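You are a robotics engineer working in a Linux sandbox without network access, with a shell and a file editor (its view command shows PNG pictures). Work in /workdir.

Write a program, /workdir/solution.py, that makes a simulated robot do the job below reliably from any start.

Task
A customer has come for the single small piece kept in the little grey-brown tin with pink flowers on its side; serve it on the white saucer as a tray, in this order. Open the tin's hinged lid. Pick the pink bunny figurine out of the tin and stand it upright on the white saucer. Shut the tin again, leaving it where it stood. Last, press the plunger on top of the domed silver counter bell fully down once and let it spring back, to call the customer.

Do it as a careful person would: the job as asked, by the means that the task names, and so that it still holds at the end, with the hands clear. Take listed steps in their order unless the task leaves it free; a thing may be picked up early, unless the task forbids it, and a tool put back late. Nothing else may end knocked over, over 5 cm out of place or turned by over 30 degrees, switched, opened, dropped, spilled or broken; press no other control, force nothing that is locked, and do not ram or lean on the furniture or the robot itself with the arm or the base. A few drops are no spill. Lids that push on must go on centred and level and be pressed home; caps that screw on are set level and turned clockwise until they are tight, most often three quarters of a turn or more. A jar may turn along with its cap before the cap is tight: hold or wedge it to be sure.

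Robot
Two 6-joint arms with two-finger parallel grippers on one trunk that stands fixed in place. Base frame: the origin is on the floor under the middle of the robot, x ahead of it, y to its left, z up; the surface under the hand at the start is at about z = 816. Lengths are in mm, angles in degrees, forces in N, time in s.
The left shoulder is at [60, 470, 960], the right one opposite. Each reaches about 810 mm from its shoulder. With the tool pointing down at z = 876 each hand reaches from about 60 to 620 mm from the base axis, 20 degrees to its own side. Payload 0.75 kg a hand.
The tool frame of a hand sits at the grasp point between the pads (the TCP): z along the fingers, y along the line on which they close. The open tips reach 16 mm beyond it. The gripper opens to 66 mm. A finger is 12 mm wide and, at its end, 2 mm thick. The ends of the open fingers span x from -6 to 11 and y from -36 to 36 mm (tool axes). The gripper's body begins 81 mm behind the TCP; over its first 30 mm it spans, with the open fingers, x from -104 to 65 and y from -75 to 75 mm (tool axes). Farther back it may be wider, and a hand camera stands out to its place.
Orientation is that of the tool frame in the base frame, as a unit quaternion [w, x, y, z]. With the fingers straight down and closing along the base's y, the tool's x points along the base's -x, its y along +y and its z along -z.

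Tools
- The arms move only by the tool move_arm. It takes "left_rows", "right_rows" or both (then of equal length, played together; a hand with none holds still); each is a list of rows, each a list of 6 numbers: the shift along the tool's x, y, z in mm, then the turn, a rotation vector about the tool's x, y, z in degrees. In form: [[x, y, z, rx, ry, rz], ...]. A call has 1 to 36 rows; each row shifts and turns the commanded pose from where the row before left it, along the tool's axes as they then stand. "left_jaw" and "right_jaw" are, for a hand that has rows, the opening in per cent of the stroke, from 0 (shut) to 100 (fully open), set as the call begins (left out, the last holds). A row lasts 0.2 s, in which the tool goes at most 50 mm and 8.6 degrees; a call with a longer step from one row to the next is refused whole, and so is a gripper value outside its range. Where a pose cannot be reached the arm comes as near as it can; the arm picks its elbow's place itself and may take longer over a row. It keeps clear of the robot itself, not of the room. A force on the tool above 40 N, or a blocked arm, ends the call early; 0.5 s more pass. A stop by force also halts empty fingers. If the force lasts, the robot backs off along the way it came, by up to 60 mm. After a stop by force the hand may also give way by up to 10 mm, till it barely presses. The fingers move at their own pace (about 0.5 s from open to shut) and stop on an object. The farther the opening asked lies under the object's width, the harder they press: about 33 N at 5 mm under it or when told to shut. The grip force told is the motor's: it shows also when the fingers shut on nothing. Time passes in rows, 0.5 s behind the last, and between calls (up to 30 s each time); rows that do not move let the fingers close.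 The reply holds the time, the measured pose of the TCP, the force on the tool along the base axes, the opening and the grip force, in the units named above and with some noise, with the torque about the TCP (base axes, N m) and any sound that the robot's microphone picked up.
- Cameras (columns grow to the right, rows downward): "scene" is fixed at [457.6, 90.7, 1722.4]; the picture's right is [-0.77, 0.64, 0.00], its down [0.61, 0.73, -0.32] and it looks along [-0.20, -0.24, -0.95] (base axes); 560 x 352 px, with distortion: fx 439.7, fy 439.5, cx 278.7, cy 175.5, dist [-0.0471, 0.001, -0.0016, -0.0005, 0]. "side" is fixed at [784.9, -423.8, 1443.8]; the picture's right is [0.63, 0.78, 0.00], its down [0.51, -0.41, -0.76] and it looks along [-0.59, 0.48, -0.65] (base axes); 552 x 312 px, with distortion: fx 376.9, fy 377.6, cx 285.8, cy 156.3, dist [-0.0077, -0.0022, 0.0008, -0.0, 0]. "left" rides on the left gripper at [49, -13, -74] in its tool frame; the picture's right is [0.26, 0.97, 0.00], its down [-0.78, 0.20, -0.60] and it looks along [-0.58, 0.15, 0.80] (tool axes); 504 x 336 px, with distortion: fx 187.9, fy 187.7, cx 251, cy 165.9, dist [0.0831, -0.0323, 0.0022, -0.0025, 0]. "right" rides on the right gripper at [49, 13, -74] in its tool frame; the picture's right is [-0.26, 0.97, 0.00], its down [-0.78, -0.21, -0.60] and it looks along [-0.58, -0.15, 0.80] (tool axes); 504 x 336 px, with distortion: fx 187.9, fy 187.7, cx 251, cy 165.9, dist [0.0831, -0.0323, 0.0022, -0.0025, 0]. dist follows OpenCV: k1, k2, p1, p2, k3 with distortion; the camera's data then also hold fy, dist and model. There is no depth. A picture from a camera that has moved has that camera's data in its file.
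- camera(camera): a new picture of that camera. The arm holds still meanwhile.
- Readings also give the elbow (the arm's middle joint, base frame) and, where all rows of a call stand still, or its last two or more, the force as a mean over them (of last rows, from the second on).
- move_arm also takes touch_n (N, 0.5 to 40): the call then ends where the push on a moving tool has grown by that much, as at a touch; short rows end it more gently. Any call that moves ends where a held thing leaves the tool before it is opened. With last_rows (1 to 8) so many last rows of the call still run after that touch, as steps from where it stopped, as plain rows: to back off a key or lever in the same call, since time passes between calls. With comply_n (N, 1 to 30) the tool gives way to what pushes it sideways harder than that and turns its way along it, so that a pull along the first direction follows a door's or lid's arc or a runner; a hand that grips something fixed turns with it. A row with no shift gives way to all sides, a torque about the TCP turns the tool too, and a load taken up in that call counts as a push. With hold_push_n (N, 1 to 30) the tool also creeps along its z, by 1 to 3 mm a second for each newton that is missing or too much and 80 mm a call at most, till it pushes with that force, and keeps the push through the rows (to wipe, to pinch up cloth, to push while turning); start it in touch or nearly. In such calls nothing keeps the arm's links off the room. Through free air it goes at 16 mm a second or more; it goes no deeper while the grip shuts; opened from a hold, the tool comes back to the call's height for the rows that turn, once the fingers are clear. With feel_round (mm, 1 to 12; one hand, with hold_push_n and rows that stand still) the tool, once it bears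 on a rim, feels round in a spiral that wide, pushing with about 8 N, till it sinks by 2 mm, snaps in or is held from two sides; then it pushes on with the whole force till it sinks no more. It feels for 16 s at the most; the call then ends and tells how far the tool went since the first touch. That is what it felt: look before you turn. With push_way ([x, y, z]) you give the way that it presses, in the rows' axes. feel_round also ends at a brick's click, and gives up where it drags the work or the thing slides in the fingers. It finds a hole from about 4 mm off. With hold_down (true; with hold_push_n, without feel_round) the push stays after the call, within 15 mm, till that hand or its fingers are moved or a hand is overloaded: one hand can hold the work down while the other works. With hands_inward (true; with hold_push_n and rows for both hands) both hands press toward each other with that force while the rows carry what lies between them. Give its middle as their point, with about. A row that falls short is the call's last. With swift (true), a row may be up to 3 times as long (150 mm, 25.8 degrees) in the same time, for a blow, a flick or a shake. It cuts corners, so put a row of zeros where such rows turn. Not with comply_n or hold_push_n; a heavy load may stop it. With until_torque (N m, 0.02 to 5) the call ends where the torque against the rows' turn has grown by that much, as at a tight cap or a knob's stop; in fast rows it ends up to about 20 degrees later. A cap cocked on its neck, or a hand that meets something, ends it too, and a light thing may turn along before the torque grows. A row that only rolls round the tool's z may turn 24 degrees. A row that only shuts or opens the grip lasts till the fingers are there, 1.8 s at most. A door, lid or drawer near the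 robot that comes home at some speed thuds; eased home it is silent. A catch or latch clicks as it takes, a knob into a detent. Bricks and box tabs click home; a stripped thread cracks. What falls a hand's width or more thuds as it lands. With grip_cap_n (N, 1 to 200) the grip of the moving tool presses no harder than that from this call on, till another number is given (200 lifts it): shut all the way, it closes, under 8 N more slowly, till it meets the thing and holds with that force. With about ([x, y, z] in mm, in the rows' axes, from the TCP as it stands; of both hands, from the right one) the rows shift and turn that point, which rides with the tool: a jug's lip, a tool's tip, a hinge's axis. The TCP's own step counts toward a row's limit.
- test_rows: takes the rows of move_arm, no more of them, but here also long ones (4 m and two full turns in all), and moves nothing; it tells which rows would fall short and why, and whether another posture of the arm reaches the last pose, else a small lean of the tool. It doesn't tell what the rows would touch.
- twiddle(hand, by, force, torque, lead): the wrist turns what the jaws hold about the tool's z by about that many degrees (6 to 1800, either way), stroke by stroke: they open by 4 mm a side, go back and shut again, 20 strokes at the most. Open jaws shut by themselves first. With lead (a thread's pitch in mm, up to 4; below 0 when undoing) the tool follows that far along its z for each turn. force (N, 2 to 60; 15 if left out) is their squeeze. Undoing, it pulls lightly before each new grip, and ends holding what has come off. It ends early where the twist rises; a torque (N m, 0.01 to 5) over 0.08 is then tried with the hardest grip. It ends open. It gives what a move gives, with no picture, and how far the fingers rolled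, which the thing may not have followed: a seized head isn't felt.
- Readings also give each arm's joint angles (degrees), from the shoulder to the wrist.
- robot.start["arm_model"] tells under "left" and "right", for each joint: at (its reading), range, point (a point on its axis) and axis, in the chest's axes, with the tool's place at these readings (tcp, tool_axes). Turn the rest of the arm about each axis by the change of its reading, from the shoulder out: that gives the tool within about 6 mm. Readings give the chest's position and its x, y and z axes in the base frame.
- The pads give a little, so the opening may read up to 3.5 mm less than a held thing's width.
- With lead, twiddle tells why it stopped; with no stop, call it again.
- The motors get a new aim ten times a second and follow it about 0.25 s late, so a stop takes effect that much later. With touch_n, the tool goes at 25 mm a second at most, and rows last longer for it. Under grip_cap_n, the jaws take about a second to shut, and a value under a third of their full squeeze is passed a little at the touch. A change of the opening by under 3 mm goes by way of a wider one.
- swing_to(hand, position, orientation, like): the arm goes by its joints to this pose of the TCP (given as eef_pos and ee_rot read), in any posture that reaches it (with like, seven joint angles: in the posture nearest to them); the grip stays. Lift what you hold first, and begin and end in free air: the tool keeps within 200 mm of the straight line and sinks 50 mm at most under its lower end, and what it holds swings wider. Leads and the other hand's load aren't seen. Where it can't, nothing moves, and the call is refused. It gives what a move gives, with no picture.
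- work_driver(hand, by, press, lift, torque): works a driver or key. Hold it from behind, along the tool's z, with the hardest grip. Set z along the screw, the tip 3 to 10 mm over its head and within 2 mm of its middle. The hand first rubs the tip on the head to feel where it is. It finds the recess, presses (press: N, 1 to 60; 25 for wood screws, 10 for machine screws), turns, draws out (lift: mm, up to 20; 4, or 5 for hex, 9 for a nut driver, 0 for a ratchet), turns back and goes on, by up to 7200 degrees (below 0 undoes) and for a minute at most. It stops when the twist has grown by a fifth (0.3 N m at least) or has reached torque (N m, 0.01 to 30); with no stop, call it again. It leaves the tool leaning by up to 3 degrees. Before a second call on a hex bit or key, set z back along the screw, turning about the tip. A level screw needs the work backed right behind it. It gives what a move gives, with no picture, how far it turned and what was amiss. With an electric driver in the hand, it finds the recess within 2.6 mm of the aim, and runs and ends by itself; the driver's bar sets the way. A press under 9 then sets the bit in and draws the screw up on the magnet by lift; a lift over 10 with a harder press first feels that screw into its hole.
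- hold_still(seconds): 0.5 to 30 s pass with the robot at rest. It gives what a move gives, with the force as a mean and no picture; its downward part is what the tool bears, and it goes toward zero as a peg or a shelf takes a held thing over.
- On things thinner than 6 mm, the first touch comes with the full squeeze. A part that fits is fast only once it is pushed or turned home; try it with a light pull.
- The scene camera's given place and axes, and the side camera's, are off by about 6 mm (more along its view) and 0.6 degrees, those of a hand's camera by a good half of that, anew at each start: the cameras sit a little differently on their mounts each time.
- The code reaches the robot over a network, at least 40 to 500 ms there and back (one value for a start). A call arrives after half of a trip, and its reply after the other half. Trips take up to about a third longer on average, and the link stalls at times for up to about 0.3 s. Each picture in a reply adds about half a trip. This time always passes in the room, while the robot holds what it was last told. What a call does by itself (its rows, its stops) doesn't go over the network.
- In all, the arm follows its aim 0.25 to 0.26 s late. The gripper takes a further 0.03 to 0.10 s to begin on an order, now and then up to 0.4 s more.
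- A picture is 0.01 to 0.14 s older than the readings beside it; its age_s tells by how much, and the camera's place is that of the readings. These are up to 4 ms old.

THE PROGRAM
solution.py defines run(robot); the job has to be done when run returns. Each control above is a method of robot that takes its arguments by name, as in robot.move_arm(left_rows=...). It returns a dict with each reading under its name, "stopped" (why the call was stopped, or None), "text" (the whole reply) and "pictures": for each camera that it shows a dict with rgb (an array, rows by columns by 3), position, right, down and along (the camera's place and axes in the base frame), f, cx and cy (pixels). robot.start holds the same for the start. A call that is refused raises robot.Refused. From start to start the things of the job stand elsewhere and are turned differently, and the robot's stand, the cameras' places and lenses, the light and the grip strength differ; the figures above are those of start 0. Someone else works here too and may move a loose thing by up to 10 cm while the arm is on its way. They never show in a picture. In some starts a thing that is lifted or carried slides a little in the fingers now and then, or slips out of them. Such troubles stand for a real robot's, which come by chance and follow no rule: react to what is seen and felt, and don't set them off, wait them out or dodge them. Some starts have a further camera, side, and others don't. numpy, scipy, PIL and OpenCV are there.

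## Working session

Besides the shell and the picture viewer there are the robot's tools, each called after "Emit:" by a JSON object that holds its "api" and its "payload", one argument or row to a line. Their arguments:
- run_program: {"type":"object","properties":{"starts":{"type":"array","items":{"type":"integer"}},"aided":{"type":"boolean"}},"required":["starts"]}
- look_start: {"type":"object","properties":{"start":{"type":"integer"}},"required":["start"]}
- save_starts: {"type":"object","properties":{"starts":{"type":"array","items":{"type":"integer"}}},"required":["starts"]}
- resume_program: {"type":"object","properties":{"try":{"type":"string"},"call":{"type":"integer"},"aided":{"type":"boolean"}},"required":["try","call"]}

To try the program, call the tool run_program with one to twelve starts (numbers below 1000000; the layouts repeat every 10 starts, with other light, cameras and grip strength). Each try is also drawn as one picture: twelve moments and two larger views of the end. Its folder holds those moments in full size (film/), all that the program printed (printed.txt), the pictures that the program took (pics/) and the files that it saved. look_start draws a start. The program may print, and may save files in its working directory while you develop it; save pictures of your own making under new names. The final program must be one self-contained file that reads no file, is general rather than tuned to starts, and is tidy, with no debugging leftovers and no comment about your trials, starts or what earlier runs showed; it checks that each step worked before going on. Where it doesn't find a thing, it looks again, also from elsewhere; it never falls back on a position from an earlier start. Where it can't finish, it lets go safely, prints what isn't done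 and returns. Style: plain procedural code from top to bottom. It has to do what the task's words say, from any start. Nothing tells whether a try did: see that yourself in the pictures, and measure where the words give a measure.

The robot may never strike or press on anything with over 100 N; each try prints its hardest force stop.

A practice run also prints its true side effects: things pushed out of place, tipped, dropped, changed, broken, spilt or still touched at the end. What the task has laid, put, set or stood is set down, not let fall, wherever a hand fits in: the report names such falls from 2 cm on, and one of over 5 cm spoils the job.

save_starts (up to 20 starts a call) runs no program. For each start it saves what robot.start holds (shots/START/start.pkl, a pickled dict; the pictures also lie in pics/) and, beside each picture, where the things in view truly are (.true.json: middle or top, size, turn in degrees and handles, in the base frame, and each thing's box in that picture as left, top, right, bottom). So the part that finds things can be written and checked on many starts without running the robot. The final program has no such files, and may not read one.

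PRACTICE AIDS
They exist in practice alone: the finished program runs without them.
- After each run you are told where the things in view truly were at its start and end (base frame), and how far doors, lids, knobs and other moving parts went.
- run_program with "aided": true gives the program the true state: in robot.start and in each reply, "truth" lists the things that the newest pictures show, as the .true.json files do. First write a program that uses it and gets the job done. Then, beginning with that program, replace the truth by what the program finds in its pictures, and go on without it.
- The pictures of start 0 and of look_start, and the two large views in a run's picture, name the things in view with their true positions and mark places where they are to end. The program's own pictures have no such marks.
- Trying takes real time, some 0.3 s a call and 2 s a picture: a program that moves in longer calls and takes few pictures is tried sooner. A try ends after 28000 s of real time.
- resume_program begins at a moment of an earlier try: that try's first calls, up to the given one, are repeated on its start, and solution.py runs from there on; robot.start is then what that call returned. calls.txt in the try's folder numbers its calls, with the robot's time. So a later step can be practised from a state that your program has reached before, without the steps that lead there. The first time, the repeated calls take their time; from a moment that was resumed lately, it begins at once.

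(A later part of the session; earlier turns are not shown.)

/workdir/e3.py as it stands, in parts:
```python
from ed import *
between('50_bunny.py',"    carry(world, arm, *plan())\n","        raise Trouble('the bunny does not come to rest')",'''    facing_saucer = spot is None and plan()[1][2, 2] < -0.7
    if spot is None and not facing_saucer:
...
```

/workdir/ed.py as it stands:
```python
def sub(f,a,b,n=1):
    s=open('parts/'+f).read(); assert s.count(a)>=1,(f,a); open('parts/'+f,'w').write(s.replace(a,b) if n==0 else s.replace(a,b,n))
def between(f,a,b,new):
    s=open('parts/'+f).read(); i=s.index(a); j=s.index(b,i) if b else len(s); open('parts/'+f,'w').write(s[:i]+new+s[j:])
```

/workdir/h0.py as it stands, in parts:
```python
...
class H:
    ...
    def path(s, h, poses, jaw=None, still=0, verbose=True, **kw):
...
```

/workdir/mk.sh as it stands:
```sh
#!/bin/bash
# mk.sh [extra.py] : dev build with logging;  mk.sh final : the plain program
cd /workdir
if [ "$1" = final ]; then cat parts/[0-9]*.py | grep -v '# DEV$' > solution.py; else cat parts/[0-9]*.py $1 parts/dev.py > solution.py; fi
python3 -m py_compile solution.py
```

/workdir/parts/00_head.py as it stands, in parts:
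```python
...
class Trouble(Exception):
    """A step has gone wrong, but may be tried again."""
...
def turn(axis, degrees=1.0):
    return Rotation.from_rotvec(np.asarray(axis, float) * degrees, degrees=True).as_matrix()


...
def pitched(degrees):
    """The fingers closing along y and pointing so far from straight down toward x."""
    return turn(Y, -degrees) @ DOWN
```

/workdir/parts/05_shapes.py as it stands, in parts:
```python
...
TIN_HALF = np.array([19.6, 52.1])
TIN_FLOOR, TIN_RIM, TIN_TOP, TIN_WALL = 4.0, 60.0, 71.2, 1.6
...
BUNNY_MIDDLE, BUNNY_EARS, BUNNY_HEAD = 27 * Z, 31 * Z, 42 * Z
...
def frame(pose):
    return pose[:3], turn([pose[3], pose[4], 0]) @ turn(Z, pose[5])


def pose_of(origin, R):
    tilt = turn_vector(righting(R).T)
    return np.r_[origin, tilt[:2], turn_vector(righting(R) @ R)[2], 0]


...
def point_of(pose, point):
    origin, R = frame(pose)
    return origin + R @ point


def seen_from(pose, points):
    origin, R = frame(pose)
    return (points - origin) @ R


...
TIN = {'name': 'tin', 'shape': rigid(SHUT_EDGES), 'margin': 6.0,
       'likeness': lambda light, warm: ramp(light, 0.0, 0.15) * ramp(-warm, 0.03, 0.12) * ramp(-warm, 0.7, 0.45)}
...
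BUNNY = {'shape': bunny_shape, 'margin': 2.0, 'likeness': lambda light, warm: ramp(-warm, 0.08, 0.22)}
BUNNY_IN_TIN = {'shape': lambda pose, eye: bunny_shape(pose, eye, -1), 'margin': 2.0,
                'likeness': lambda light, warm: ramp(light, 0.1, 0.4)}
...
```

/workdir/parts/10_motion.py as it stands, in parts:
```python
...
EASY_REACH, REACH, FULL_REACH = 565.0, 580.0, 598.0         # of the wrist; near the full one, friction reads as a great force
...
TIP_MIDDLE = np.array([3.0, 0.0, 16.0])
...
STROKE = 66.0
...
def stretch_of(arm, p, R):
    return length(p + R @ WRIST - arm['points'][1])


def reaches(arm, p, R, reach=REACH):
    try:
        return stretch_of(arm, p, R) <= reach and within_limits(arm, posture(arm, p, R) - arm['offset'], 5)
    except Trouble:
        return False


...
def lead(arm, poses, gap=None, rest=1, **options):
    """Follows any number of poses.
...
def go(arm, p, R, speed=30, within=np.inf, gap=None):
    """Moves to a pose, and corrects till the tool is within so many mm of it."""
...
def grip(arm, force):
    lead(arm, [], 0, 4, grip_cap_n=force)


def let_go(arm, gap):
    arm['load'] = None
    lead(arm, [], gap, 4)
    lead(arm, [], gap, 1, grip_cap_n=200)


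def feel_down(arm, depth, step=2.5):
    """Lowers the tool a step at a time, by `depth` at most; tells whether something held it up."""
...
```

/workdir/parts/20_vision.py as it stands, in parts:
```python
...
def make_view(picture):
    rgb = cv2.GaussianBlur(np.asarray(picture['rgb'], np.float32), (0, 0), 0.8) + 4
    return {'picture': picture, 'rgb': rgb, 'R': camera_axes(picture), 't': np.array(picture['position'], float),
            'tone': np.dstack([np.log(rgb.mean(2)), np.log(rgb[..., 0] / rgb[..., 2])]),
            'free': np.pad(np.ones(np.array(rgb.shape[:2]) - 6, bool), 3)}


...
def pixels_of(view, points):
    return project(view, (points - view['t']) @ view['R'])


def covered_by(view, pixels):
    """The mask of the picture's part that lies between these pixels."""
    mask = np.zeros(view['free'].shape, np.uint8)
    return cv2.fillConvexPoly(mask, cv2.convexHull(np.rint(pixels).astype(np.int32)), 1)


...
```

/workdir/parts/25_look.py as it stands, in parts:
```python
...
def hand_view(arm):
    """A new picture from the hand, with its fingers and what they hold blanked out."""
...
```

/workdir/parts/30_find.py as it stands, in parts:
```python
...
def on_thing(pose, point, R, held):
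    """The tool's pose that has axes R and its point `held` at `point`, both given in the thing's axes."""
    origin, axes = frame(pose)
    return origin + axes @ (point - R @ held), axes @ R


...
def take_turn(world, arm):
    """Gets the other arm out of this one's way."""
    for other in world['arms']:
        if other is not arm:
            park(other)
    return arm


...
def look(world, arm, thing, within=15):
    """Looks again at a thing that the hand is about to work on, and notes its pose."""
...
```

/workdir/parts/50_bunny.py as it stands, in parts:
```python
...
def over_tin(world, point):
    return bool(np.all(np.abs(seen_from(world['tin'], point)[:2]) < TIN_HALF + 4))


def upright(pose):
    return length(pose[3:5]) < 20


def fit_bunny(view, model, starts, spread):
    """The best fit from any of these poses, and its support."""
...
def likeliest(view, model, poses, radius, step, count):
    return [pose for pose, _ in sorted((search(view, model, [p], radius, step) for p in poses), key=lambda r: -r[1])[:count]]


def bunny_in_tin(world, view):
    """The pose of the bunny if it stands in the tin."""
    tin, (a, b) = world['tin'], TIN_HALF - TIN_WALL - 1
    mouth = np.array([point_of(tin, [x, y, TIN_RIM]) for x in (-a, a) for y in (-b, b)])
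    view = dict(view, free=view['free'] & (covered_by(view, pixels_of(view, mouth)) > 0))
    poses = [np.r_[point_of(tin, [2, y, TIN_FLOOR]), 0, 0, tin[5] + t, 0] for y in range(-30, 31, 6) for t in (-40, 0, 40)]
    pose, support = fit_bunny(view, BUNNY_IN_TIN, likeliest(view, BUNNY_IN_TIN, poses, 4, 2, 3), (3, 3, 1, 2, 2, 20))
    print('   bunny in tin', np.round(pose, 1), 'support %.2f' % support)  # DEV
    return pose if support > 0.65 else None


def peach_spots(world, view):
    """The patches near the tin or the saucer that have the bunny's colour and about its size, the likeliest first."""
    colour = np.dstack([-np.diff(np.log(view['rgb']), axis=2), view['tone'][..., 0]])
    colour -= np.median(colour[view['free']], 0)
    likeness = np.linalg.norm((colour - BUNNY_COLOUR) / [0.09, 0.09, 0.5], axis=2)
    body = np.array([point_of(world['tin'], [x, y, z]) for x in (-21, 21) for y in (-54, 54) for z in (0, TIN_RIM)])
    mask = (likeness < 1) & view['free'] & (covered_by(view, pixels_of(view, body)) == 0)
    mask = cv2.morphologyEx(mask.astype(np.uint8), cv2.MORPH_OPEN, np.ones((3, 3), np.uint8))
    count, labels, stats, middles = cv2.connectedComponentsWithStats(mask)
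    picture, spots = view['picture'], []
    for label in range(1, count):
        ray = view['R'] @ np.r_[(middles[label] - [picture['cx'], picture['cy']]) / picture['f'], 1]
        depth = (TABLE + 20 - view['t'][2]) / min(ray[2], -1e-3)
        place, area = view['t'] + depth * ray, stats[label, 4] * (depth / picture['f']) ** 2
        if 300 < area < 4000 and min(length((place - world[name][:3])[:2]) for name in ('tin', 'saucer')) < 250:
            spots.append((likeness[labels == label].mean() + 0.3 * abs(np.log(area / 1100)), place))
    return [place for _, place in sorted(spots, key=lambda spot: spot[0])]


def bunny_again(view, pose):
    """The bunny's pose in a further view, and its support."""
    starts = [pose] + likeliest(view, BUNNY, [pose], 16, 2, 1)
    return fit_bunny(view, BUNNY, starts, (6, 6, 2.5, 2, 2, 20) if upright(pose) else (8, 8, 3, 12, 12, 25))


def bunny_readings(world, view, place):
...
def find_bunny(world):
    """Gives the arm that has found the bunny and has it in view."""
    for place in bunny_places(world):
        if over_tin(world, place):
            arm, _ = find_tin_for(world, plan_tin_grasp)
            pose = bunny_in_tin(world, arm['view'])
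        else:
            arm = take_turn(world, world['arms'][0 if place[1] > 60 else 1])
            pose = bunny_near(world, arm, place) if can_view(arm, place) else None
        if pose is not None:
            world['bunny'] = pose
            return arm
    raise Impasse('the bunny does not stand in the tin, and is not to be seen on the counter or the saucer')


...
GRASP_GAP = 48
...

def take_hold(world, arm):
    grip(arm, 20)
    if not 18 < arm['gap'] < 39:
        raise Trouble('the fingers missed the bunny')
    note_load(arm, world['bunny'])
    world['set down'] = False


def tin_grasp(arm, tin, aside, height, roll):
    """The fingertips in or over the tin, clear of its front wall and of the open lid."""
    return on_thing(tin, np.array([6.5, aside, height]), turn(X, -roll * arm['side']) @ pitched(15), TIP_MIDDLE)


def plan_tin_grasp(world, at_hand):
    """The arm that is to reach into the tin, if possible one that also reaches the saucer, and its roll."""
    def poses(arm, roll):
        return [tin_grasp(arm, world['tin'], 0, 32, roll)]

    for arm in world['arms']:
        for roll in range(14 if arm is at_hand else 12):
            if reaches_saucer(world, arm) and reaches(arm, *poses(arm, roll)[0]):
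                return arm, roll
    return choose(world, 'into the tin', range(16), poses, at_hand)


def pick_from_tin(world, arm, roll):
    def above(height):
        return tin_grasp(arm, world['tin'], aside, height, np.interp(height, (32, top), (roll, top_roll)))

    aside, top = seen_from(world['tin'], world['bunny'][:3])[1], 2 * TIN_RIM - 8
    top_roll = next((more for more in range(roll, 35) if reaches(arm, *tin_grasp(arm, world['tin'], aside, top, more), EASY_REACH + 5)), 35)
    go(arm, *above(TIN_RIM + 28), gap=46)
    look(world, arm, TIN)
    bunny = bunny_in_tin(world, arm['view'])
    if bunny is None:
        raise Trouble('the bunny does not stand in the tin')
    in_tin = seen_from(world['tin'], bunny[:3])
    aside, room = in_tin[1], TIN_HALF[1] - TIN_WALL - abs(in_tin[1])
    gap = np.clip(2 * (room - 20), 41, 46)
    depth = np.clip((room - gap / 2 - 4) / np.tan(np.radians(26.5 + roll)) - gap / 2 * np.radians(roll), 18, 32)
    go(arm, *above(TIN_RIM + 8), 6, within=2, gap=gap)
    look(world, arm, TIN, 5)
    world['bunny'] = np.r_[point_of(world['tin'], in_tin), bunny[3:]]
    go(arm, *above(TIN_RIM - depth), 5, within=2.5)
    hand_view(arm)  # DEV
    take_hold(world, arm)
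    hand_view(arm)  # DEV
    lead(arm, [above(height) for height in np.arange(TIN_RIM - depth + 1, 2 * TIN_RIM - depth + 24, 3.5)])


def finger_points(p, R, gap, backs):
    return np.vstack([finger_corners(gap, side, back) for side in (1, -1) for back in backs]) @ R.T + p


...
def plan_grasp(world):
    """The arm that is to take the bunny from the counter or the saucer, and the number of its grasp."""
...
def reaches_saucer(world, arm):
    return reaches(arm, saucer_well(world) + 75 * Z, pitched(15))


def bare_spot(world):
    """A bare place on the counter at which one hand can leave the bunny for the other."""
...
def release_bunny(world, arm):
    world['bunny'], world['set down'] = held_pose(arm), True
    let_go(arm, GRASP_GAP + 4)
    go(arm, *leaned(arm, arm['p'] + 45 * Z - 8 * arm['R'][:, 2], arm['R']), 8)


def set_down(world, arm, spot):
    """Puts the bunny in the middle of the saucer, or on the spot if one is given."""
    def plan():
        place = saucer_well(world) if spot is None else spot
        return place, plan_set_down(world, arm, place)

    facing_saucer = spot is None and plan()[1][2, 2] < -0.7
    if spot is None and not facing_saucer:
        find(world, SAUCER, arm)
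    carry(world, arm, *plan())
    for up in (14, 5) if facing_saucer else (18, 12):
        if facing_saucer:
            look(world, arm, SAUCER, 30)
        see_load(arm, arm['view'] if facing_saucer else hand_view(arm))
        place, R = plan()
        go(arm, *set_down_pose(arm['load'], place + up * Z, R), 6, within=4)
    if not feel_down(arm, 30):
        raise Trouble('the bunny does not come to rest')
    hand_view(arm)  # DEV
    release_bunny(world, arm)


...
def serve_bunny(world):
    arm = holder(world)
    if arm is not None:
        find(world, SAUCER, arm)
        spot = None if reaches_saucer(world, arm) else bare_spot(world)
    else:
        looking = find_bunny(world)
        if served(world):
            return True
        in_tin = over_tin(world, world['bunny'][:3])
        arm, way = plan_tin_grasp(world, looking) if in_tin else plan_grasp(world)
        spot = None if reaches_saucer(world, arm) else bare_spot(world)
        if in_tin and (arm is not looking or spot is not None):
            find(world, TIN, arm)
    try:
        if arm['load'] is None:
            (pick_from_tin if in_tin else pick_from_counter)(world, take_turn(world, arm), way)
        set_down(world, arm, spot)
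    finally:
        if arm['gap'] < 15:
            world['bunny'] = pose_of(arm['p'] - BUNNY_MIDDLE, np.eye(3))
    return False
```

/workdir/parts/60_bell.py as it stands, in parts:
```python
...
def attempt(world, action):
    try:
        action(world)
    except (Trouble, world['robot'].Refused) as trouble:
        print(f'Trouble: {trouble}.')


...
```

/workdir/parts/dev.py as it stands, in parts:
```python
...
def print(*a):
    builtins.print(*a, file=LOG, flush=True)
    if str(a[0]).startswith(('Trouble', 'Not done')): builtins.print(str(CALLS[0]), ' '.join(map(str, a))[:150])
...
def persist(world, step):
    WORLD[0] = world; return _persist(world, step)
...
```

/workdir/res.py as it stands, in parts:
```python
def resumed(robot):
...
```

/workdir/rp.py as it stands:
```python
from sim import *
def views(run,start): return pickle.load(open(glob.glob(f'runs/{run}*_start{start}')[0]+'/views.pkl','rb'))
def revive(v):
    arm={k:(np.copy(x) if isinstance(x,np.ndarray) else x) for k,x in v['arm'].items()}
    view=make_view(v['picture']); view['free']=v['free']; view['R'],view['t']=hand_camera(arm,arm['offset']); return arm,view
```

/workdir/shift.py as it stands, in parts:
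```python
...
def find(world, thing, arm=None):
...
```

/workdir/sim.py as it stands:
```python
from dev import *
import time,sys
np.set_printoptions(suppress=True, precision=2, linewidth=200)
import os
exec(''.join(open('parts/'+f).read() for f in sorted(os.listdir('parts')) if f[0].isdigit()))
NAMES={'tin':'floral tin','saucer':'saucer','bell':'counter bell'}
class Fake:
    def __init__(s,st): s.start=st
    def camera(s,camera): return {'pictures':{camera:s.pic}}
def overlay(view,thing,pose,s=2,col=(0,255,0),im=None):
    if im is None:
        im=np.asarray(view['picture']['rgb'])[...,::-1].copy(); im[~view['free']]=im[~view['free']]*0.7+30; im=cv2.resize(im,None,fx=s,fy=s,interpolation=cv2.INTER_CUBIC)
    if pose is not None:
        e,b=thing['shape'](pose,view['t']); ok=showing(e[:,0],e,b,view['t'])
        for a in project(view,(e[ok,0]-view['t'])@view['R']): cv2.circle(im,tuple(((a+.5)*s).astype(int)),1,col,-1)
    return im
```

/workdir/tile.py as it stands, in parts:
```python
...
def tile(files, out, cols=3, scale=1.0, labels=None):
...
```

Emit:
{"api": "run_program", "payload": {
  "starts": [10,11,13,14,15,18],
  "aided": true
}}

```text
start 10: the program ran to its end; ended at 144 s after 61 calls; force stops 0; side effects: pink bunny tipped; pink bunny was dropped, not set down; pink bunny figurine was let fall 8 cm into its place; picture: runs/040_start10/film.png
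truly, at the start (base frame, mm): floral tin lid middle [420.0, -50.0, 884.0], turned to -0.0 degrees (shut 0.0, open 100.0); saucer middle [326.0, -228.0, 826.0], turned 171.0 degrees; bell plunger middle [380.0, 120.0, 873.0], slid to -0.0 (shut 0.0, open 6.0); counter bell middle [380.0, 120.0, 839.0], turned -90.0 degrees; floral tin middle [419.0, -50.0, 846.0], turned -90.0 degrees; rubber price stamp middle [540.0, -190.0, 855.0], turned -90.0 degrees; pad of price tickets middle [555.0, -300.0, 821.0], turned -90.0 degrees; piggy bank middle [618.0, 104.0, 874.0], turned -70.0 degrees; dip dish middle [580.0, -70.0, 831.0], turned -90.0 degrees; tag drawer middle [397.0, 42.0, 706.0], slid to 0.0 (shut 0.0, open 340.0); ball of wrapping paper middle [680.0, -184.0, 830.0]; ink pad middle [544.0, -445.0, 823.0], turned -90.0 degrees; coin middle [672.0, -85.0, 817.0], turned 50.0 degrees; coin middle [685.0, -20.0, 817.0], turned -90.0 degrees; ink pad lid middle [616.0, -445.0, 819.0], turned to 180.0 degrees (shut 0.0, open 180.0); coin middle [700.0, -55.0, 817.0], turned -20.0 degrees
truly, at the end (base frame, mm): floral tin lid middle [450.0, -55.0, 894.0], turned to 98.4 degrees (shut 0.0, open 100.0); pink bunny figurine middle [417.0, -77.0, 837.0], turned -129.0 degrees; saucer middle [326.0, -228.0, 826.0], turned 171.0 degrees; bell plunger middle [380.0, 120.0, 873.0], slid to -0.0 (shut 0.0, open 6.0); ink pad middle [544.0, -445.0, 823.0], turned -90.0 degrees; sponge middle [560.0, -570.0, 832.0]; cloth drawer middle [397.0, -562.0, 706.0], slid to 0.0 (shut 0.0, open 340.0); pad of price tickets middle [555.0, -300.0, 821.0], turned -90.0 degrees; ink pad lid middle [616.0, -445.0, 819.0], turned to 180.0 degrees (shut 0.0, open 180.0); counter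 bell middle [380.0, 120.0, 839.0], turned -90.0 degrees
truly, parts that move: floral tin lid turns from 0 (shut) to 100 (open) degrees: -0 at the start, -0 to 98.4 on the way, 98.4 at the end; bell plunger slides from 0 (shut) to 6 (open) mm: -0 at the start, -0 to -0 on the way, -0 at the end; tag drawer slides from 0 (shut) to 340 (open) mm: 0 at the start, 0 to 0 on the way, 0 at the end; ink pad lid turns from 0 (shut) to 180 (open) degrees: 180 at the start, 180 to 180 on the way, 180 at the end; cloth drawer slides from 0 (shut) to 340 (open) mm: 0 at the start, 0 to 0 on the way, 0 at the end
45 Trouble: dropped on purpose.
57 Trouble: the bunny does not stand in the tin, and is not to be seen on the counter or the saucer.
61 Not done: standing the bunny on the saucer, shutting the tin, ringing the bell.

start 11: the program ran to its end; ended at 166 s after 66 calls; force stops 0; side effects: pink bunny tipped; pink bunny was dropped, not set down; pink bunny figurine was let fall 7 cm into its place; picture: runs/040_start11/film.png
truly, at the start (base frame, mm): floral tin lid middle [470.0, 50.0, 884.0], turned to -0.0 degrees (shut 0.0, open 100.0); saucer middle [409.0, -228.0, 826.0], turned -4.0 degrees; bell plunger middle [430.0, 220.0, 873.0], slid to -0.0 (shut 0.0, open 6.0); counter bell middle [430.0, 220.0, 839.0], turned -90.0 degrees; floral tin middle [469.0, 50.0, 846.0], turned -90.0 degrees; rubber price stamp middle [590.0, -90.0, 855.0], turned -90.0 degrees; tag drawer middle [447.0, 142.0, 706.0], slid to 0.0 (shut 0.0, open 340.0); piggy bank middle [669.0, 204.0, 874.0], turned -70.0 degrees; pad of price tickets middle [605.0, -200.0, 821.0], turned -90.0 degrees; dip dish middle [630.0, 30.0, 831.0], turned -90.0 degrees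; ink pad middle [594.0, -345.0, 823.0], turned -90.0 degrees; ball of wrapping paper middle [730.0, -84.0, 830.0]; coin middle [735.0, 80.0, 817.0], turned -90.0 degrees
truly, at the end (base frame, mm): floral tin lid middle [506.0, 47.0, 894.0], turned to 100.0 degrees (shut 0.0, open 100.0); pink bunny figurine middle [474.0, 28.0, 834.0], turned 169.0 degrees; saucer middle [409.0, -228.0, 826.0], turned -4.0 degrees; bell plunger middle [430.0, 220.0, 873.0], slid to -0.0 (shut 0.0, open 6.0); counter bell middle [430.0, 220.0, 839.0], turned -90.0 degrees; cloth drawer middle [447.0, -462.0, 706.0], slid to 0.0 (shut 0.0, open 340.0); sponge middle [610.0, -470.0, 832.0]; ink pad middle [594.0, -345.0, 823.0], turned -90.0 degrees
truly, parts that move: floral tin lid turns from 0 (shut) to 100 (open) degrees: -0 at the start, -0 to 100 on the way, 100 at the end; bell plunger slides from 0 (shut) to 6 (open) mm: -0 at the start, -0 to -0 on the way, -0 at the end; tag drawer slides from 0 (shut) to 340 (open) mm: 0 at the start, 0 to 0 on the way, 0 at the end; cloth drawer slides from 0 (shut) to 340 (open) mm: 0 at the start, 0 to 0 on the way, 0 at the end
50 Trouble: dropped on purpose.
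62 Trouble: the bunny does not stand in the tin, and is not to be seen on the counter or the saucer.
66 Not done: standing the bunny on the saucer, shutting the tin, ringing the bell.

start 13: the program ran to its end; ended at 155 s after 63 calls; force stops 0; side effects: pink bunny tipped; pink bunny was dropped, not set down; pink bunny figurine was let fall 8 cm into its place; picture: runs/040_start13/film.png
truly, at the start (base frame, mm): floral tin lid middle [420.0, 0.0, 884.0], turned to -0.0 degrees (shut 0.0, open 100.0); saucer middle [367.0, -286.0, 826.0], turned 123.0 degrees; bell plunger middle [380.0, 170.0, 873.0], slid to -0.0 (shut 0.0, open 6.0); counter bell middle [380.0, 170.0, 839.0], turned -90.0 degrees; floral tin middle [419.0, 0.0, 846.0], turned -90.0 degrees; rubber price stamp middle [540.0, -140.0, 855.0], turned -90.0 degrees; pad of price tickets middle [555.0, -250.0, 821.0], turned -90.0 degrees; dip dish middle [580.0, -20.0, 831.0], turned -90.0 degrees; tag drawer middle [397.0, 92.0, 706.0], slid to 0.0 (shut 0.0, open 340.0); ink pad middle [544.0, -395.0, 823.0], turned -90.0 degrees; piggy bank middle [618.0, 154.0, 874.0], turned -70.0 degrees; ball of wrapping paper middle [680.0, -134.0, 830.0]; coin middle [672.0, -35.0, 817.0], turned 50.0 degrees; ink pad lid middle [616.0, -395.0, 819.0], turned to 180.0 degrees (shut 0.0, open 180.0)
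truly, at the end (base frame, mm): floral tin lid middle [446.0, 3.0, 894.0], turned to 98.5 degrees (shut 0.0, open 100.0); pink bunny figurine middle [415.0, 16.0, 834.0], turned 5.0 degrees; saucer middle [367.0, -286.0, 826.0], turned 123.0 degrees; bell plunger middle [380.0, 170.0, 873.0], slid to -0.0 (shut 0.0, open 6.0); sponge middle [560.0, -520.0, 832.0]; ink pad middle [544.0, -395.0, 823.0], turned -90.0 degrees; cloth drawer middle [397.0, -512.0, 706.0], slid to 0.0 (shut 0.0, open 340.0); counter bell middle [380.0, 170.0, 839.0], turned -90.0 degrees; ink pad lid middle [616.0, -395.0, 819.0], turned to 180.0 degrees (shut 0.0, open 180.0); pad of price tickets middle [555.0, -250.0, 821.0], turned -90.0 degrees
truly, parts that move: floral tin lid turns from 0 (shut) to 100 (open) degrees: -0 at the start, -0 to 98.5 on the way, 98.5 at the end; bell plunger slides from 0 (shut) to 6 (open) mm: -0 at the start, -0 to -0 on the way, -0 at the end; tag drawer slides from 0 (shut) to 340 (open) mm: 0 at the start, 0 to 0 on the way, 0 at the end; ink pad lid turns from 0 (shut) to 180 (open) degrees: 180 at the start, 180 to 180 on the way, 180 at the end; cloth drawer slides from 0 (shut) to 340 (open) mm: 0 at the start, 0 to 0 on the way, 0 at the end; cash box catch turns from 0 (shut) to 90 (open) degrees: 0 at the start, 0 to 0 on the way, 0 at the end; cash box lid turns from 0 (shut) to 100 (open) degrees: -0 at the start, -0 to -0 on the way, -0 at the end
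47 Trouble: dropped on purpose.
59 Trouble: the bunny does not stand in the tin, and is not to be seen on the counter or the saucer.
63 Not done: standing the bunny on the saucer, shutting the tin, ringing the bell.

start 14: the program ran to its end; ended at 282 s after 107 calls; force stops 0; side effects: none; picture: runs/040_start14/film.png
truly, at the start (base frame, mm): floral tin lid middle [420.0, -50.0, 884.0], turned to -0.0 degrees (shut 0.0, open 100.0); saucer middle [369.0, -224.0, 826.0], turned 152.0 degrees; bell plunger middle [380.0, 120.0, 873.0], slid to -0.0 (shut 0.0, open 6.0); counter bell middle [380.0, 120.0, 839.0], turned -90.0 degrees; floral tin middle [419.0, -50.0, 846.0], turned -90.0 degrees; rubber price stamp middle [540.0, -190.0, 855.0], turned -90.0 degrees; pad of price tickets middle [555.0, -300.0, 821.0], turned -90.0 degrees; piggy bank middle [618.0, 104.0, 874.0], turned -70.0 degrees; tag drawer middle [397.0, 42.0, 706.0], slid to 0.0 (shut 0.0, open 340.0); dip dish middle [580.0, -70.0, 831.0], turned -90.0 degrees; ink pad middle [544.0, -445.0, 823.0], turned -90.0 degrees; ball of wrapping paper middle [680.0, -184.0, 830.0]; ink pad lid middle [616.0, -445.0, 819.0], turned to 180.0 degrees (shut 0.0, open 180.0); coin middle [672.0, -85.0, 817.0], turned 50.0 degrees; coin middle [685.0, -20.0, 817.0], turned -90.0 degrees; coin middle [700.0, -55.0, 817.0], turned -20.0 degrees
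truly, at the end (base frame, mm): floral tin lid middle [424.0, -52.0, 884.0], turned to -0.0 degrees (shut 0.0, open 100.0); pink bunny figurine middle [366.0, -223.0, 850.0], turned -82.0 degrees; saucer middle [369.0, -224.0, 826.0], turned 152.0 degrees; bell plunger middle [381.0, 119.0, 873.0], slid to -0.0 (shut 0.0, open 6.0); ink pad middle [544.0, -445.0, 823.0], turned -90.0 degrees; sponge middle [560.0, -570.0, 832.0]; cloth drawer middle [397.0, -562.0, 706.0], slid to 0.0 (shut 0.0, open 340.0); pad of price tickets middle [555.0, -300.0, 821.0], turned -90.0 degrees; ink pad lid middle [616.0, -445.0, 819.0], turned to 180.0 degrees (shut 0.0, open 180.0); counter bell middle [381.0, 119.0, 839.0], turned -90.0 degrees
truly, parts that move: floral tin lid turns from 0 (shut) to 100 (open) degrees: -0 at the start, -0 to 96.6 on the way, -0 at the end; bell plunger slides from 0 (shut) to 6 (open) mm: -0 at the start, -0 to 6 on the way, -0 at the end; tag drawer slides from 0 (shut) to 340 (open) mm: 0 at the start, 0 to 0 on the way, 0 at the end; ink pad lid turns from 0 (shut) to 180 (open) degrees: 180 at the start, 180 to 180 on the way, 180 at the end; cloth drawer slides from 0 (shut) to 340 (open) mm: 0 at the start, 0 to 0 on the way, 0 at the end; kitchen scale tare button slides from 0 (shut) to 2 (open) mm: -0 at the start, -0 to -0 on the way, -0 at the end
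45 Trouble: dropped on purpose.

start 15: the program ran to its end; ended at 173 s after 64 calls; force stops 0; side effects: pink bunny tipped; pink bunny was dropped, not set down; pink bunny figurine was let fall 8 cm into its place; picture: runs/040_start15/film.png
truly, at the start (base frame, mm): floral tin lid middle [470.0, 0.0, 884.0], turned to -0.0 degrees (shut 0.0, open 100.0); saucer middle [418.0, -221.0, 826.0], turned 168.0 degrees; bell plunger middle [430.0, 170.0, 873.0], slid to -0.0 (shut 0.0, open 6.0); counter bell middle [430.0, 170.0, 839.0], turned -90.0 degrees; floral tin middle [469.0, 0.0, 846.0], turned -90.0 degrees; rubber price stamp middle [590.0, -140.0, 855.0], turned -90.0 degrees; tag drawer middle [447.0, 92.0, 706.0], slid to 0.0 (shut 0.0, open 340.0); pad of price tickets middle [605.0, -250.0, 821.0], turned -90.0 degrees; piggy bank middle [668.0, 154.0, 874.0], turned -70.0 degrees; dip dish middle [630.0, -20.0, 831.0], turned -90.0 degrees; ink pad middle [594.0, -395.0, 823.0], turned -90.0 degrees
truly, at the end (base frame, mm): floral tin lid middle [503.0, -1.0, 895.0], turned to 96.9 degrees (shut 0.0, open 100.0); pink bunny figurine middle [471.0, 22.0, 837.0], turned -106.0 degrees; saucer middle [418.0, -221.0, 826.0], turned 168.0 degrees; bell plunger middle [430.0, 170.0, 873.0], slid to -0.0 (shut 0.0, open 6.0); cloth drawer middle [447.0, -512.0, 706.0], slid to 0.0 (shut 0.0, open 340.0); ink pad middle [594.0, -395.0, 823.0], turned -90.0 degrees; counter bell middle [430.0, 170.0, 839.0], turned -90.0 degrees; sponge middle [610.0, -520.0, 832.0]
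truly, parts that move: floral tin lid turns from 0 (shut) to 100 (open) degrees: -0 at the start, -0 to 96.9 on the way, 96.9 at the end; bell plunger slides from 0 (shut) to 6 (open) mm: -0 at the start, -0 to -0 on the way, -0 at the end; tag drawer slides from 0 (shut) to 340 (open) mm: 0 at the start, 0 to 0 on the way, 0 at the end; cloth drawer slides from 0 (shut) to 340 (open) mm: 0 at the start, 0 to 0 on the way, 0 at the end
48 Trouble: dropped on purpose.
60 Trouble: the bunny does not stand in the tin, and is not to be seen on the counter or the saucer.
64 Not done: standing the bunny on the saucer, shutting the tin, ringing the bell.

start 18: the program ran to its end; ended at 157 s after 70 calls; force stops 0; side effects: pink bunny tipped; pink bunny was dropped, not set down; pink bunny figurine was let fall 8 cm into its place; picture: runs/040_start18/film.png
truly, at the start (base frame, mm): floral tin lid middle [420.0, 0.0, 884.0], turned to -0.0 degrees (shut 0.0, open 100.0); saucer middle [330.0, -213.0, 826.0], turned -127.0 degrees; bell plunger middle [380.0, 170.0, 873.0], slid to -0.0 (shut 0.0, open 6.0); counter bell middle [380.0, 170.0, 839.0], turned -90.0 degrees; floral tin middle [419.0, 0.0, 846.0], turned -90.0 degrees; rubber price stamp middle [540.0, -140.0, 855.0], turned -90.0 degrees; tag drawer middle [397.0, 92.0, 706.0], slid to 0.0 (shut 0.0, open 340.0); piggy bank middle [618.0, 154.0, 874.0], turned -70.0 degrees; dip dish middle [580.0, -20.0, 831.0], turned -90.0 degrees; pad of price tickets middle [555.0, -250.0, 821.0], turned -90.0 degrees
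truly, at the end (base frame, mm): floral tin lid middle [458.0, -1.0, 894.0], turned to 99.1 degrees (shut 0.0, open 100.0); pink bunny figurine middle [424.0, -15.0, 832.0], turned -16.0 degrees; saucer middle [330.0, -213.0, 826.0], turned -127.0 degrees; bell plunger middle [380.0, 170.0, 873.0], slid to -0.0 (shut 0.0, open 6.0); sponge middle [560.0, -520.0, 832.0]; ink pad middle [544.0, -395.0, 823.0], turned -90.0 degrees; cloth drawer middle [397.0, -512.0, 706.0], slid to 0.0 (shut 0.0, open 340.0); counter bell middle [380.0, 170.0, 839.0], turned -90.0 degrees; ink pad lid middle [616.0, -395.0, 819.0], turned to 180.0 degrees (shut 0.0, open 180.0); pad of price tickets middle [555.0, -250.0, 821.0], turned -90.0 degrees
truly, parts that move: floral tin lid turns from 0 (shut) to 100 (open) degrees: -0 at the start, -0 to 99.1 on the way, 99.1 at the end; bell plunger slides from 0 (shut) to 6 (open) mm: -0 at the start, -0 to -0 on the way, -0 at the end; tag drawer slides from 0 (shut) to 340 (open) mm: 0 at the start, 0 to 0 on the way, 0 at the end; cloth drawer slides from 0 (shut) to 340 (open) mm: 0 at the start, 0 to 0 on the way, 0 at the end; ink pad lid turns from 0 (shut) to 180 (open) degrees: 180 at the start, 180 to 180 on the way, 180 at the end; cash box lid turns from 0 (shut) to 100 (open) degrees: -0 at the start, -0 to -0 on the way, -0 at the end
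54 Trouble: dropped on purpose.
66 Trouble: the bunny does not stand in the tin, and is not to be seen on the counter or the saucer.
70 Not done: standing the bunny on the saucer, shutting the tin, ringing the bell.
```

```bash
cd /workdir && for s in 10 11 13 15 18; do grep "PIC" runs/040_start$s/log.txt | tail -1 | sed 's/ saucer.*//'; done
cat > z11.py <<'EOF'
from sim import *
from rp import *
import builtins
def lying_in_tin(world, view):
    tin, (a, b) = world['tin'], TIN_HALF - TIN_WALL - 1
    mouth = np.array([point_of(tin, [x, y, TIN_RIM]) for x in (-a, a) for y in (-b, b)])
    view = dict(view, free=view['free'] & (covered_by(view, pixels_of(view, mouth)) > 0))
    turns = [frame(tin)[1] @ turn(X, tilt) @ turn(Z, roll) for tilt in (-88, 88) for roll in range(0, 360, 45)]
    poses = [pose_of(point_of(tin, [0, y, 17]) - R @ BUNNY_MIDDLE, R) for R in turns for y in range(-24, 25, 6)]
    return fit_bunny(view, BUNNY_IN_TIN, likeliest(view, BUNNY_IN_TIN, poses, 4, 2, 8), (3, 3, 2, 10, 10, 20)), view
ims=[];L=[]
for run_,s,ns in (('037',0,[53]),('037',1,[53]),('037',3,[50]),('037',4,[50]),('037',5,[50]),('037',8,[56]),('038',3,[9]),('039',0,[8,21,38,53]),('034',200,[36])):
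    for v in views(run_,s):
        if v['n'] in ns and v['fits']:
            name,lid,g,p,R,t,k=v['fits'][0]
            view=make_view(v['picture']); view['free']=v['free']; view['R'],view['t']=R,t
            t0=time.time(); (pose,sup),mv=lying_in_tin({'tin':p},view); dt=time.time()-t0
            T=v['truth']; tr=np.array(T['pink bunny figurine']['centre'])-T['floral tin']['centre'] if T else None
            bunny_in_tin({'tin':p},view)
            print(run_,s,v['n'],'mid',seen_from(p,point_of(pose,BUNNY_MIDDLE)),'axis',frame(pose)[1][:,2],'sup %.2f'%sup,'true',tr,'%.1fs'%dt)
            c=pixels_of(view,point_of(p,[0,0,35])).astype(int); im=overlay(mv,BUNNY,pose,3,im=cv2.resize(np.asarray(v['picture']['rgb'])[...,::-1],None,fx=3,fy=3,interpolation=cv2.INTER_CUBIC))
            ims.append(np.pad(im,((240,240),(240,240),(0,0)))[3*c[1]+240-100:3*c[1]+240+100,3*c[0]+240-190:3*c[0]+240+190]); L.append(f"{s}:{v['n']}")
tile(ims,'viz/a.png',4,1,L)
EOF
python3 z11.py
```

```text
57 PIC side lid 98.4 tin 419,-55,846/-90.0/0 bunny 417,-77,837/-129.0/78
62 PIC side lid 100.0 tin 475,47,846/-90.0/0 bunny 474,28,834/169.0/98
59 PIC side lid 98.5 tin 416,3,846/-90.0/0 bunny 415,16,834/5.0/95
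60 PIC side lid 96.9 tin 473,-1,846/-91.0/0 bunny 471,22,837/-106.0/75
66 PIC side lid 99.1 tin 427,1,846/-94.0/0 bunny 424,-15,832/-16.0/90
   bunny in tin [416.8 -49.7 820.1   0.   -1.4  18.7   0. ] support 0.55
037 0 53 mid [ 0.09 -5.65 18.42] axis [ 0.02 -1.    0.1 ] sup 0.97 true [ -3.  -7. -14.] 2.3s
   bunny in tin [469.9  48.3 820.1  -0.5  -0.5 -16.6   0. ] support 0.59
037 1 53 mid [ 0.67  4.16 17.74] axis [-0.    1.    0.05] sup 0.90 true [ -4.   6. -14.] 2.1s
   bunny in tin [429.8  18.3 819.8  -0.7  -0.1 -50.4   0. ] support 0.53
037 3 50 mid [ 1.67  1.16 16.45] axis [-0.02 -1.    0.05] sup 0.94 true [  1.   2. -12.] 2.3s
   bunny in tin [413.  -58.8 820.1  -0.   -0.2  25.3   0. ] support 0.54
037 4 50 mid [  1.14 -16.99  16.13] axis [ 0.04 -1.   -0.  ] sup 0.90 true [ -4. -17. -14.] 2.2s
   bunny in tin [468.6 -19.3 820.2  -0.3   0.2  43.7   0. ] support 0.47
037 5 50 mid [  1.76 -10.79  19.  ] axis [0.06 0.99 0.11] sup 1.00 true [  0. -11. -14.] 2.2s
   bunny in tin [410.1   6.1 819.7  -0.6  -2.2  42.4   0. ] support 0.75
037 8 56 mid [ 1.62 18.29 15.81] axis [ 0.09 -1.    0.02] sup 0.87 true [  0.  18. -12.] 2.2s
   bunny in tin [424.6  13.  820.    0.6  -0.8  -2.7   0. ] support 0.71
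038 3 9 mid [ 1.06 12.54 15.69] axis [-0.01  1.   -0.06] sup 0.94 true [  1.  13. -12.] 2.0s
   bunny in tin [420.4 -49.3 820.    0.2  -0.3 -47.3   0. ] support 0.56
039 0 8 mid [ 2.03 -6.15 17.07] axis [ 0.04 -1.    0.03] sup 0.94 true [ -3.  -7. -14.] 2.0s
   bunny in tin [423.7 -44.1 819.9   0.5  -0.3 -46.3   0. ] support 0.58
039 0 21 mid [ 1.11 -3.47 19.15] axis [-0.02 -1.    0.07] sup 0.95 true [ -1.  -4. -14.] 1.9s
   bunny in tin [421.8 -41.7 819.7   0.1  -0.5 -45.6   0. ] support 0.59
039 0 38 mid [ 1.28 -2.92 19.65] axis [-0.05 -0.99  0.09] sup 0.95 true [  0.  -4. -14.] 2.2s
   bunny in tin [421.1 -37.  820.1   0.3   0.  -39.3   0. ] support 0.58
039 0 53 mid [ 1.29 -1.21 19.03] axis [-0.01 -1.    0.05] sup 0.98 true [ -1.  -2. -14.] 1.7s
   bunny in tin [428.  -52.4 820.1   0.5  -0.4  -1.3   0. ] support 0.90
034 200 36 mid [ 0.92 12.27 15.15] axis [ 0.09 -1.    0.  ] sup 0.65 true None 1.9s
```

View /workdir/viz/a.png

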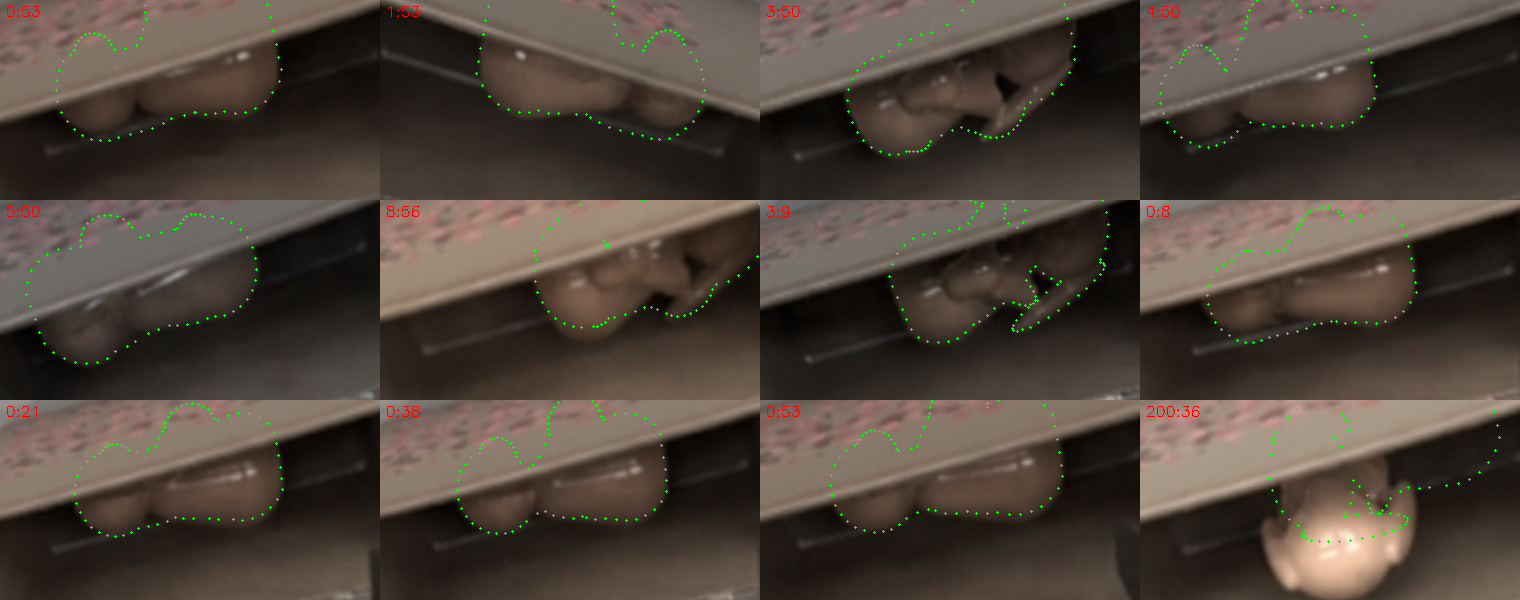

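```bash
cd /workdir && cat > /tmp/e.py <<'EOF'
import sys; sys.path.insert(0,'/workdir')
from ed import *
f='50_bunny.py'
between(f,'def bunny_in_tin','def peach_spots','''def bunny_in_tin(world, view):
    """The pose of the bunny if it stands in the tin or lies along its floor."""
    tin, (a, b) = world['tin'], TIN_HALF - TIN_WALL - 1
    mouth = np.array([point_of(tin, [x, y, TIN_RIM]) for x in (-a, a) for y in (-b, b)])
    view = dict(view, free=view['free'] & (covered_by(view, pixels_of(view, mouth)) > 0))
    poses = [np.r_[point_of(tin, [2, y, TIN_FLOOR]), 0, 0, tin[5] + t, 0] for y in range(-30, 31, 6) for t in (-40, 0, 40)]
    pose, support = fit_bunny(view, BUNNY_IN_TIN, likeliest(view, BUNNY_IN_TIN, poses, 4, 2, 3), (3, 3, 1, 2, 2, 20))
    print('   bunny in tin', np.round(pose, 1), 'support %.2f' % support)  # DEV
    if support < 0.83:
        turns = [frame(tin)[1] @ turn(X, tilt) @ turn(Z, roll) for tilt in (-85, 85) for roll in range(0, 360, 45)]
        poses = [pose_of(point_of(tin, [0, y, 18]) - R @ BUNNY_MIDDLE, R) for R in turns for y in range(-24, 25, 6)]
        lying = fit_bunny(view, BUNNY_IN_TIN, likeliest(view, BUNNY_IN_TIN, poses, 4, 2, 8), (3, 3, 2, 10, 10, 20))
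        print('   lying in tin', seen_from(tin, point_of(lying[0], BUNNY_MIDDLE)), frame(lying[0])[1][:, 2], 'support %.2f' % lying[1])  # DEV
        if lying[1] > max(support, 0.78):
            return lying[0]
    return pose if support > 0.65 else None


def tin_grasp(arm, tin, aside, height, roll, pitch=15):
    """The fingertips in or over the tin, clear of its front wall and of the open lid."""
    point = np.array([0.55 * pitch - 1.75, aside, height])
    return on_thing(tin, point, turn(X, -roll * arm['side']) @ pitched(pitch), TIP_MIDDLE)


def easy_roll(arm, tin, aside, height):
    return next((roll for roll in range(35) if reaches(arm, *tin_grasp(arm, tin, aside, height, roll), EASY_REACH + 5)), 35)


def peer_into_tin(world, arm):
    tin, height = world['tin'], TIN_RIM + 28
    go(arm, *tin_grasp(arm, tin, 0, height, easy_roll(arm, tin, 0, height)), 15, gap=46)
    look(world, arm, TIN)
    return bunny_in_tin(world, arm['view'])


''')
sub(f,"            pose = bunny_in_tin(world, arm['view'])\n","            pose = peer_into_tin(world, arm)\n")
sub(f,"'the bunny does not stand in the tin, and is not to be seen on the counter or the saucer'","'the bunny is not to be seen in the tin, on the saucer or on the counter'")
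sub(f,'''def take_hold(world, arm):
    grip(arm, 20)
    if not 18 < arm['gap'] < 39:''','''def take_hold(world, arm, widths=(18, 39)):
    grip(arm, 20)
    if not widths[0] < arm['gap'] < widths[1]:''')
i=open('parts/'+f).read()
j=i.index('def tin_grasp(arm, tin, aside, height, roll):'); k=i.index('def plan_tin_grasp')
open('parts/'+f,'w').write(i[:j]+i[k:])
between(f,'def pick_from_tin','    gap = np.clip(2 * (room','''def pick_from_tin(world, arm, roll):
    def above(height):
        return tin_grasp(arm, world['tin'], aside, height, np.interp(height, (32, top), (roll, top_roll)))

    bunny = peer_into_tin(world, arm)
    if bunny is None or not upright(bunny):
        raise Trouble('the bunny does not stand in the tin')
    in_tin, top = seen_from(world['tin'], bunny[:3]), 2 * TIN_RIM - 8
    aside, room = in_tin[1], TIN_HALF[1] - TIN_WALL - abs(in_tin[1])
    top_roll = max(roll, easy_roll(arm, world['tin'], aside, top))
''')
sub(f,'def finger_points','''def steep_pose(arm, tin, aside, height):
    """The fingertips in or over the tin, the hand as upright as its reach allows."""
    for lean in [(0, pitch) for pitch in range(8, 15)] + [(roll, 15) for roll in range(35)]:
        pose = tin_grasp(arm, tin, aside, height, *lean)
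        if reaches(arm, *pose, REACH + np.interp(height, (30, TIN_RIM), (12, 0))):
            return pose
    raise Trouble(f"the {arm['name']} arm does not reach into the tin")


def plan_end_grasp(world):
    """The arm that reaches into the tin most steeply, for only so do the fingers fit round the ends of the lying bunny."""
    def strain(arm):
        return stretch_of(arm, *tin_grasp(arm, world['tin'], 0, 22, 0)) - 10 * reaches_saucer(world, arm)

    return min(world['arms'], key=strain), None


def slide_to_middle(world, arm, aside):
    """Draws the lying bunny along the tin with one finger on it, while the other holds the tin's end from outside."""
    way = -np.sign(aside)
    start = way * (TIN_HALF[1] + 4 - STROKE / 2)
    go(arm, *steep_pose(arm, world['tin'], start, TIN_RIM + 14), 8, within=2, gap=STROKE)
    tin = look(world, arm, TIN, 5)
    go(arm, *steep_pose(arm, tin, start, 44), 5, within=2)
    feel_down(arm, 28)
    hand_view(arm)  # DEV
    p, R = arm['p'], arm['R']
    for slid in np.linspace(0, abs(aside), int(abs(aside) / 4) + 2):
        lead(arm, [(p + frame(tin)[1][:, 1] * way * (slid - 4) / 2 - Z, R)], STROKE - 4 - slid, 2)
    hand_view(arm)  # DEV
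    go(arm, *steep_pose(arm, tin, start + way * abs(aside) / 2, TIN_RIM + 20), 6)


def pick_by_ends(world, arm, _):
    for _ in range(4):
        bunny = peer_into_tin(world, arm)
        if bunny is None or upright(bunny):
            raise Trouble('the bunny does not lie in the tin')
        middle = seen_from(world['tin'], point_of(bunny, BUNNY_MIDDLE))
        if abs(middle[1]) < 2.5:
            break
        slide_to_middle(world, arm, middle[1])
    go(arm, *steep_pose(arm, world['tin'], 0, TIN_RIM + 8), 6, within=1.5, gap=62)
    tin = look(world, arm, TIN, 5)
    world['bunny'] = bunny + np.r_[point_of(tin, middle) - point_of(bunny, BUNNY_MIDDLE), 0, 0, 0, 0]
    go(arm, *steep_pose(arm, tin, 0, 30), 5, within=1.5)
    feel_down(arm, 14)
    hand_view(arm)  # DEV
    take_hold(world, arm, (47, 59))
    hand_view(arm)  # DEV
    go(arm, *steep_pose(arm, tin, 0, 40), 3)
    go(arm, *steep_pose(arm, tin, 0, TIN_RIM + 36), 5)


def finger_points''')
sub(f,"let_go(arm, GRASP_GAP + 4)","let_go(arm, np.clip(arm['gap'] + 12, GRASP_GAP + 4, STROKE))")
between(f,"        in_tin = over_tin(world, world['bunny'][:3])\n","        set_down(world, arm, spot)",'''        in_tin = over_tin(world, world['bunny'][:3])
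        if in_tin and upright(world['bunny']):
            pick, (arm, way) = pick_from_tin, plan_tin_grasp(world, looking)
        elif in_tin:
            pick, (arm, way) = pick_by_ends, plan_end_grasp(world)
        else:
            pick, (arm, way) = pick_from_counter, plan_grasp(world)
        spot = None if reaches_saucer(world, arm) else bare_spot(world)
        if in_tin and (arm is not looking or spot is not None):
            find(world, TIN, arm)
    try:
        if arm['load'] is None:
            pick(world, take_turn(world, arm), way)
''')
EOF
python3 /tmp/e.py && cat > ex9.py <<'EOF'

def run(robot):
    world = resumed(robot)
    world['rung'] = False; world['bunny'] = None
    print('done', persist(world, serve_bunny))
    attempt(world, park_both)
EOF
python3 mkres.py 040 10 61 && ./mk.sh "res.py ex9.py" && echo ok
```

```text
ok
```

Emit:
{"api": "resume_program", "payload": {
  "try": "040_start10",
  "call": 61,
  "aided": true
}}

```text
start 10: the program ran to its end; ended at 1029 s after 504 calls; force stops 0; side effects: pink bunny tipped; pink bunny figurine was let fall 5 cm into its place; picture: runs/041_start10/film.png
truly, at the start (base frame, mm): floral tin lid middle [420.0, -50.0, 884.0], turned to -0.0 degrees (shut 0.0, open 100.0); saucer middle [326.0, -228.0, 826.0], turned 171.0 degrees; bell plunger middle [380.0, 120.0, 873.0], slid to -0.0 (shut 0.0, open 6.0); counter bell middle [380.0, 120.0, 839.0], turned -90.0 degrees; floral tin middle [419.0, -50.0, 846.0], turned -90.0 degrees; rubber price stamp middle [540.0, -190.0, 855.0], turned -90.0 degrees; pad of price tickets middle [555.0, -300.0, 821.0], turned -90.0 degrees; piggy bank middle [618.0, 104.0, 874.0], turned -70.0 degrees; dip dish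 middle [580.0, -70.0, 831.0], turned -90.0 degrees; tag drawer middle [397.0, 42.0, 706.0], slid to 0.0 (shut 0.0, open 340.0); ball of wrapping paper middle [680.0, -184.0, 830.0]; ink pad middle [544.0, -445.0, 823.0], turned -90.0 degrees; coin middle [672.0, -85.0, 817.0], turned 50.0 degrees; coin middle [685.0, -20.0, 817.0], turned -90.0 degrees; ink pad lid middle [616.0, -445.0, 819.0], turned to 180.0 degrees (shut 0.0, open 180.0); coin middle [700.0, -55.0, 817.0], turned -20.0 degrees
truly, at the end (base frame, mm): floral tin lid middle [425.0, -38.0, 894.0], turned to 100.0 degrees (shut 0.0, open 100.0); pink bunny figurine middle [331.0, -215.0, 835.0], turned 138.0 degrees; saucer middle [326.0, -228.0, 826.0], turned 171.0 degrees; bell plunger middle [380.0, 120.0, 873.0], slid to -0.0 (shut 0.0, open 6.0); ink pad middle [544.0, -445.0, 823.0], turned -90.0 degrees; sponge middle [560.0, -570.0, 832.0]; cloth drawer middle [397.0, -562.0, 706.0], slid to 0.0 (shut 0.0, open 340.0); pad of price tickets middle [555.0, -300.0, 821.0], turned -90.0 degrees; ink pad lid middle [616.0, -445.0, 819.0], turned to 180.0 degrees (shut 0.0, open 180.0); counter bell middle [380.0, 120.0, 839.0], turned -90.0 degrees
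truly, parts that move: floral tin lid turns from 0 (shut) to 100 (open) degrees: -0 at the start, -0 to 100 on the way, 100 at the end; bell plunger slides from 0 (shut) to 6 (open) mm: -0 at the start, -0 to -0 on the way, -0 at the end; tag drawer slides from 0 (shut) to 340 (open) mm: 0 at the start, 0 to 0 on the way, 0 at the end; ink pad lid turns from 0 (shut) to 180 (open) degrees: 180 at the start, 180 to 180 on the way, 180 at the end; cloth drawer slides from 0 (shut) to 340 (open) mm: 0 at the start, 0 to 0 on the way, 0 at the end; kitchen scale tare button slides from 0 (shut) to 2 (open) mm: -0 at the start, -0 to -0 on the way, -0 at the end
18 Trouble: the bunny slipped out of the fingers.
130 Trouble: the fingers missed the bunny.
214 Trouble: the bunny slipped out of the fingers.
317 Trouble: the bunny slipped out of the fingers.
338 Trouble: the fingers missed the bunny.
363 Trouble: the bunny slipped out of the fingers.
448 Trouble: the bunny slipped out of the fingers.
497 Trouble: the bunny slipped out of the fingers.
```

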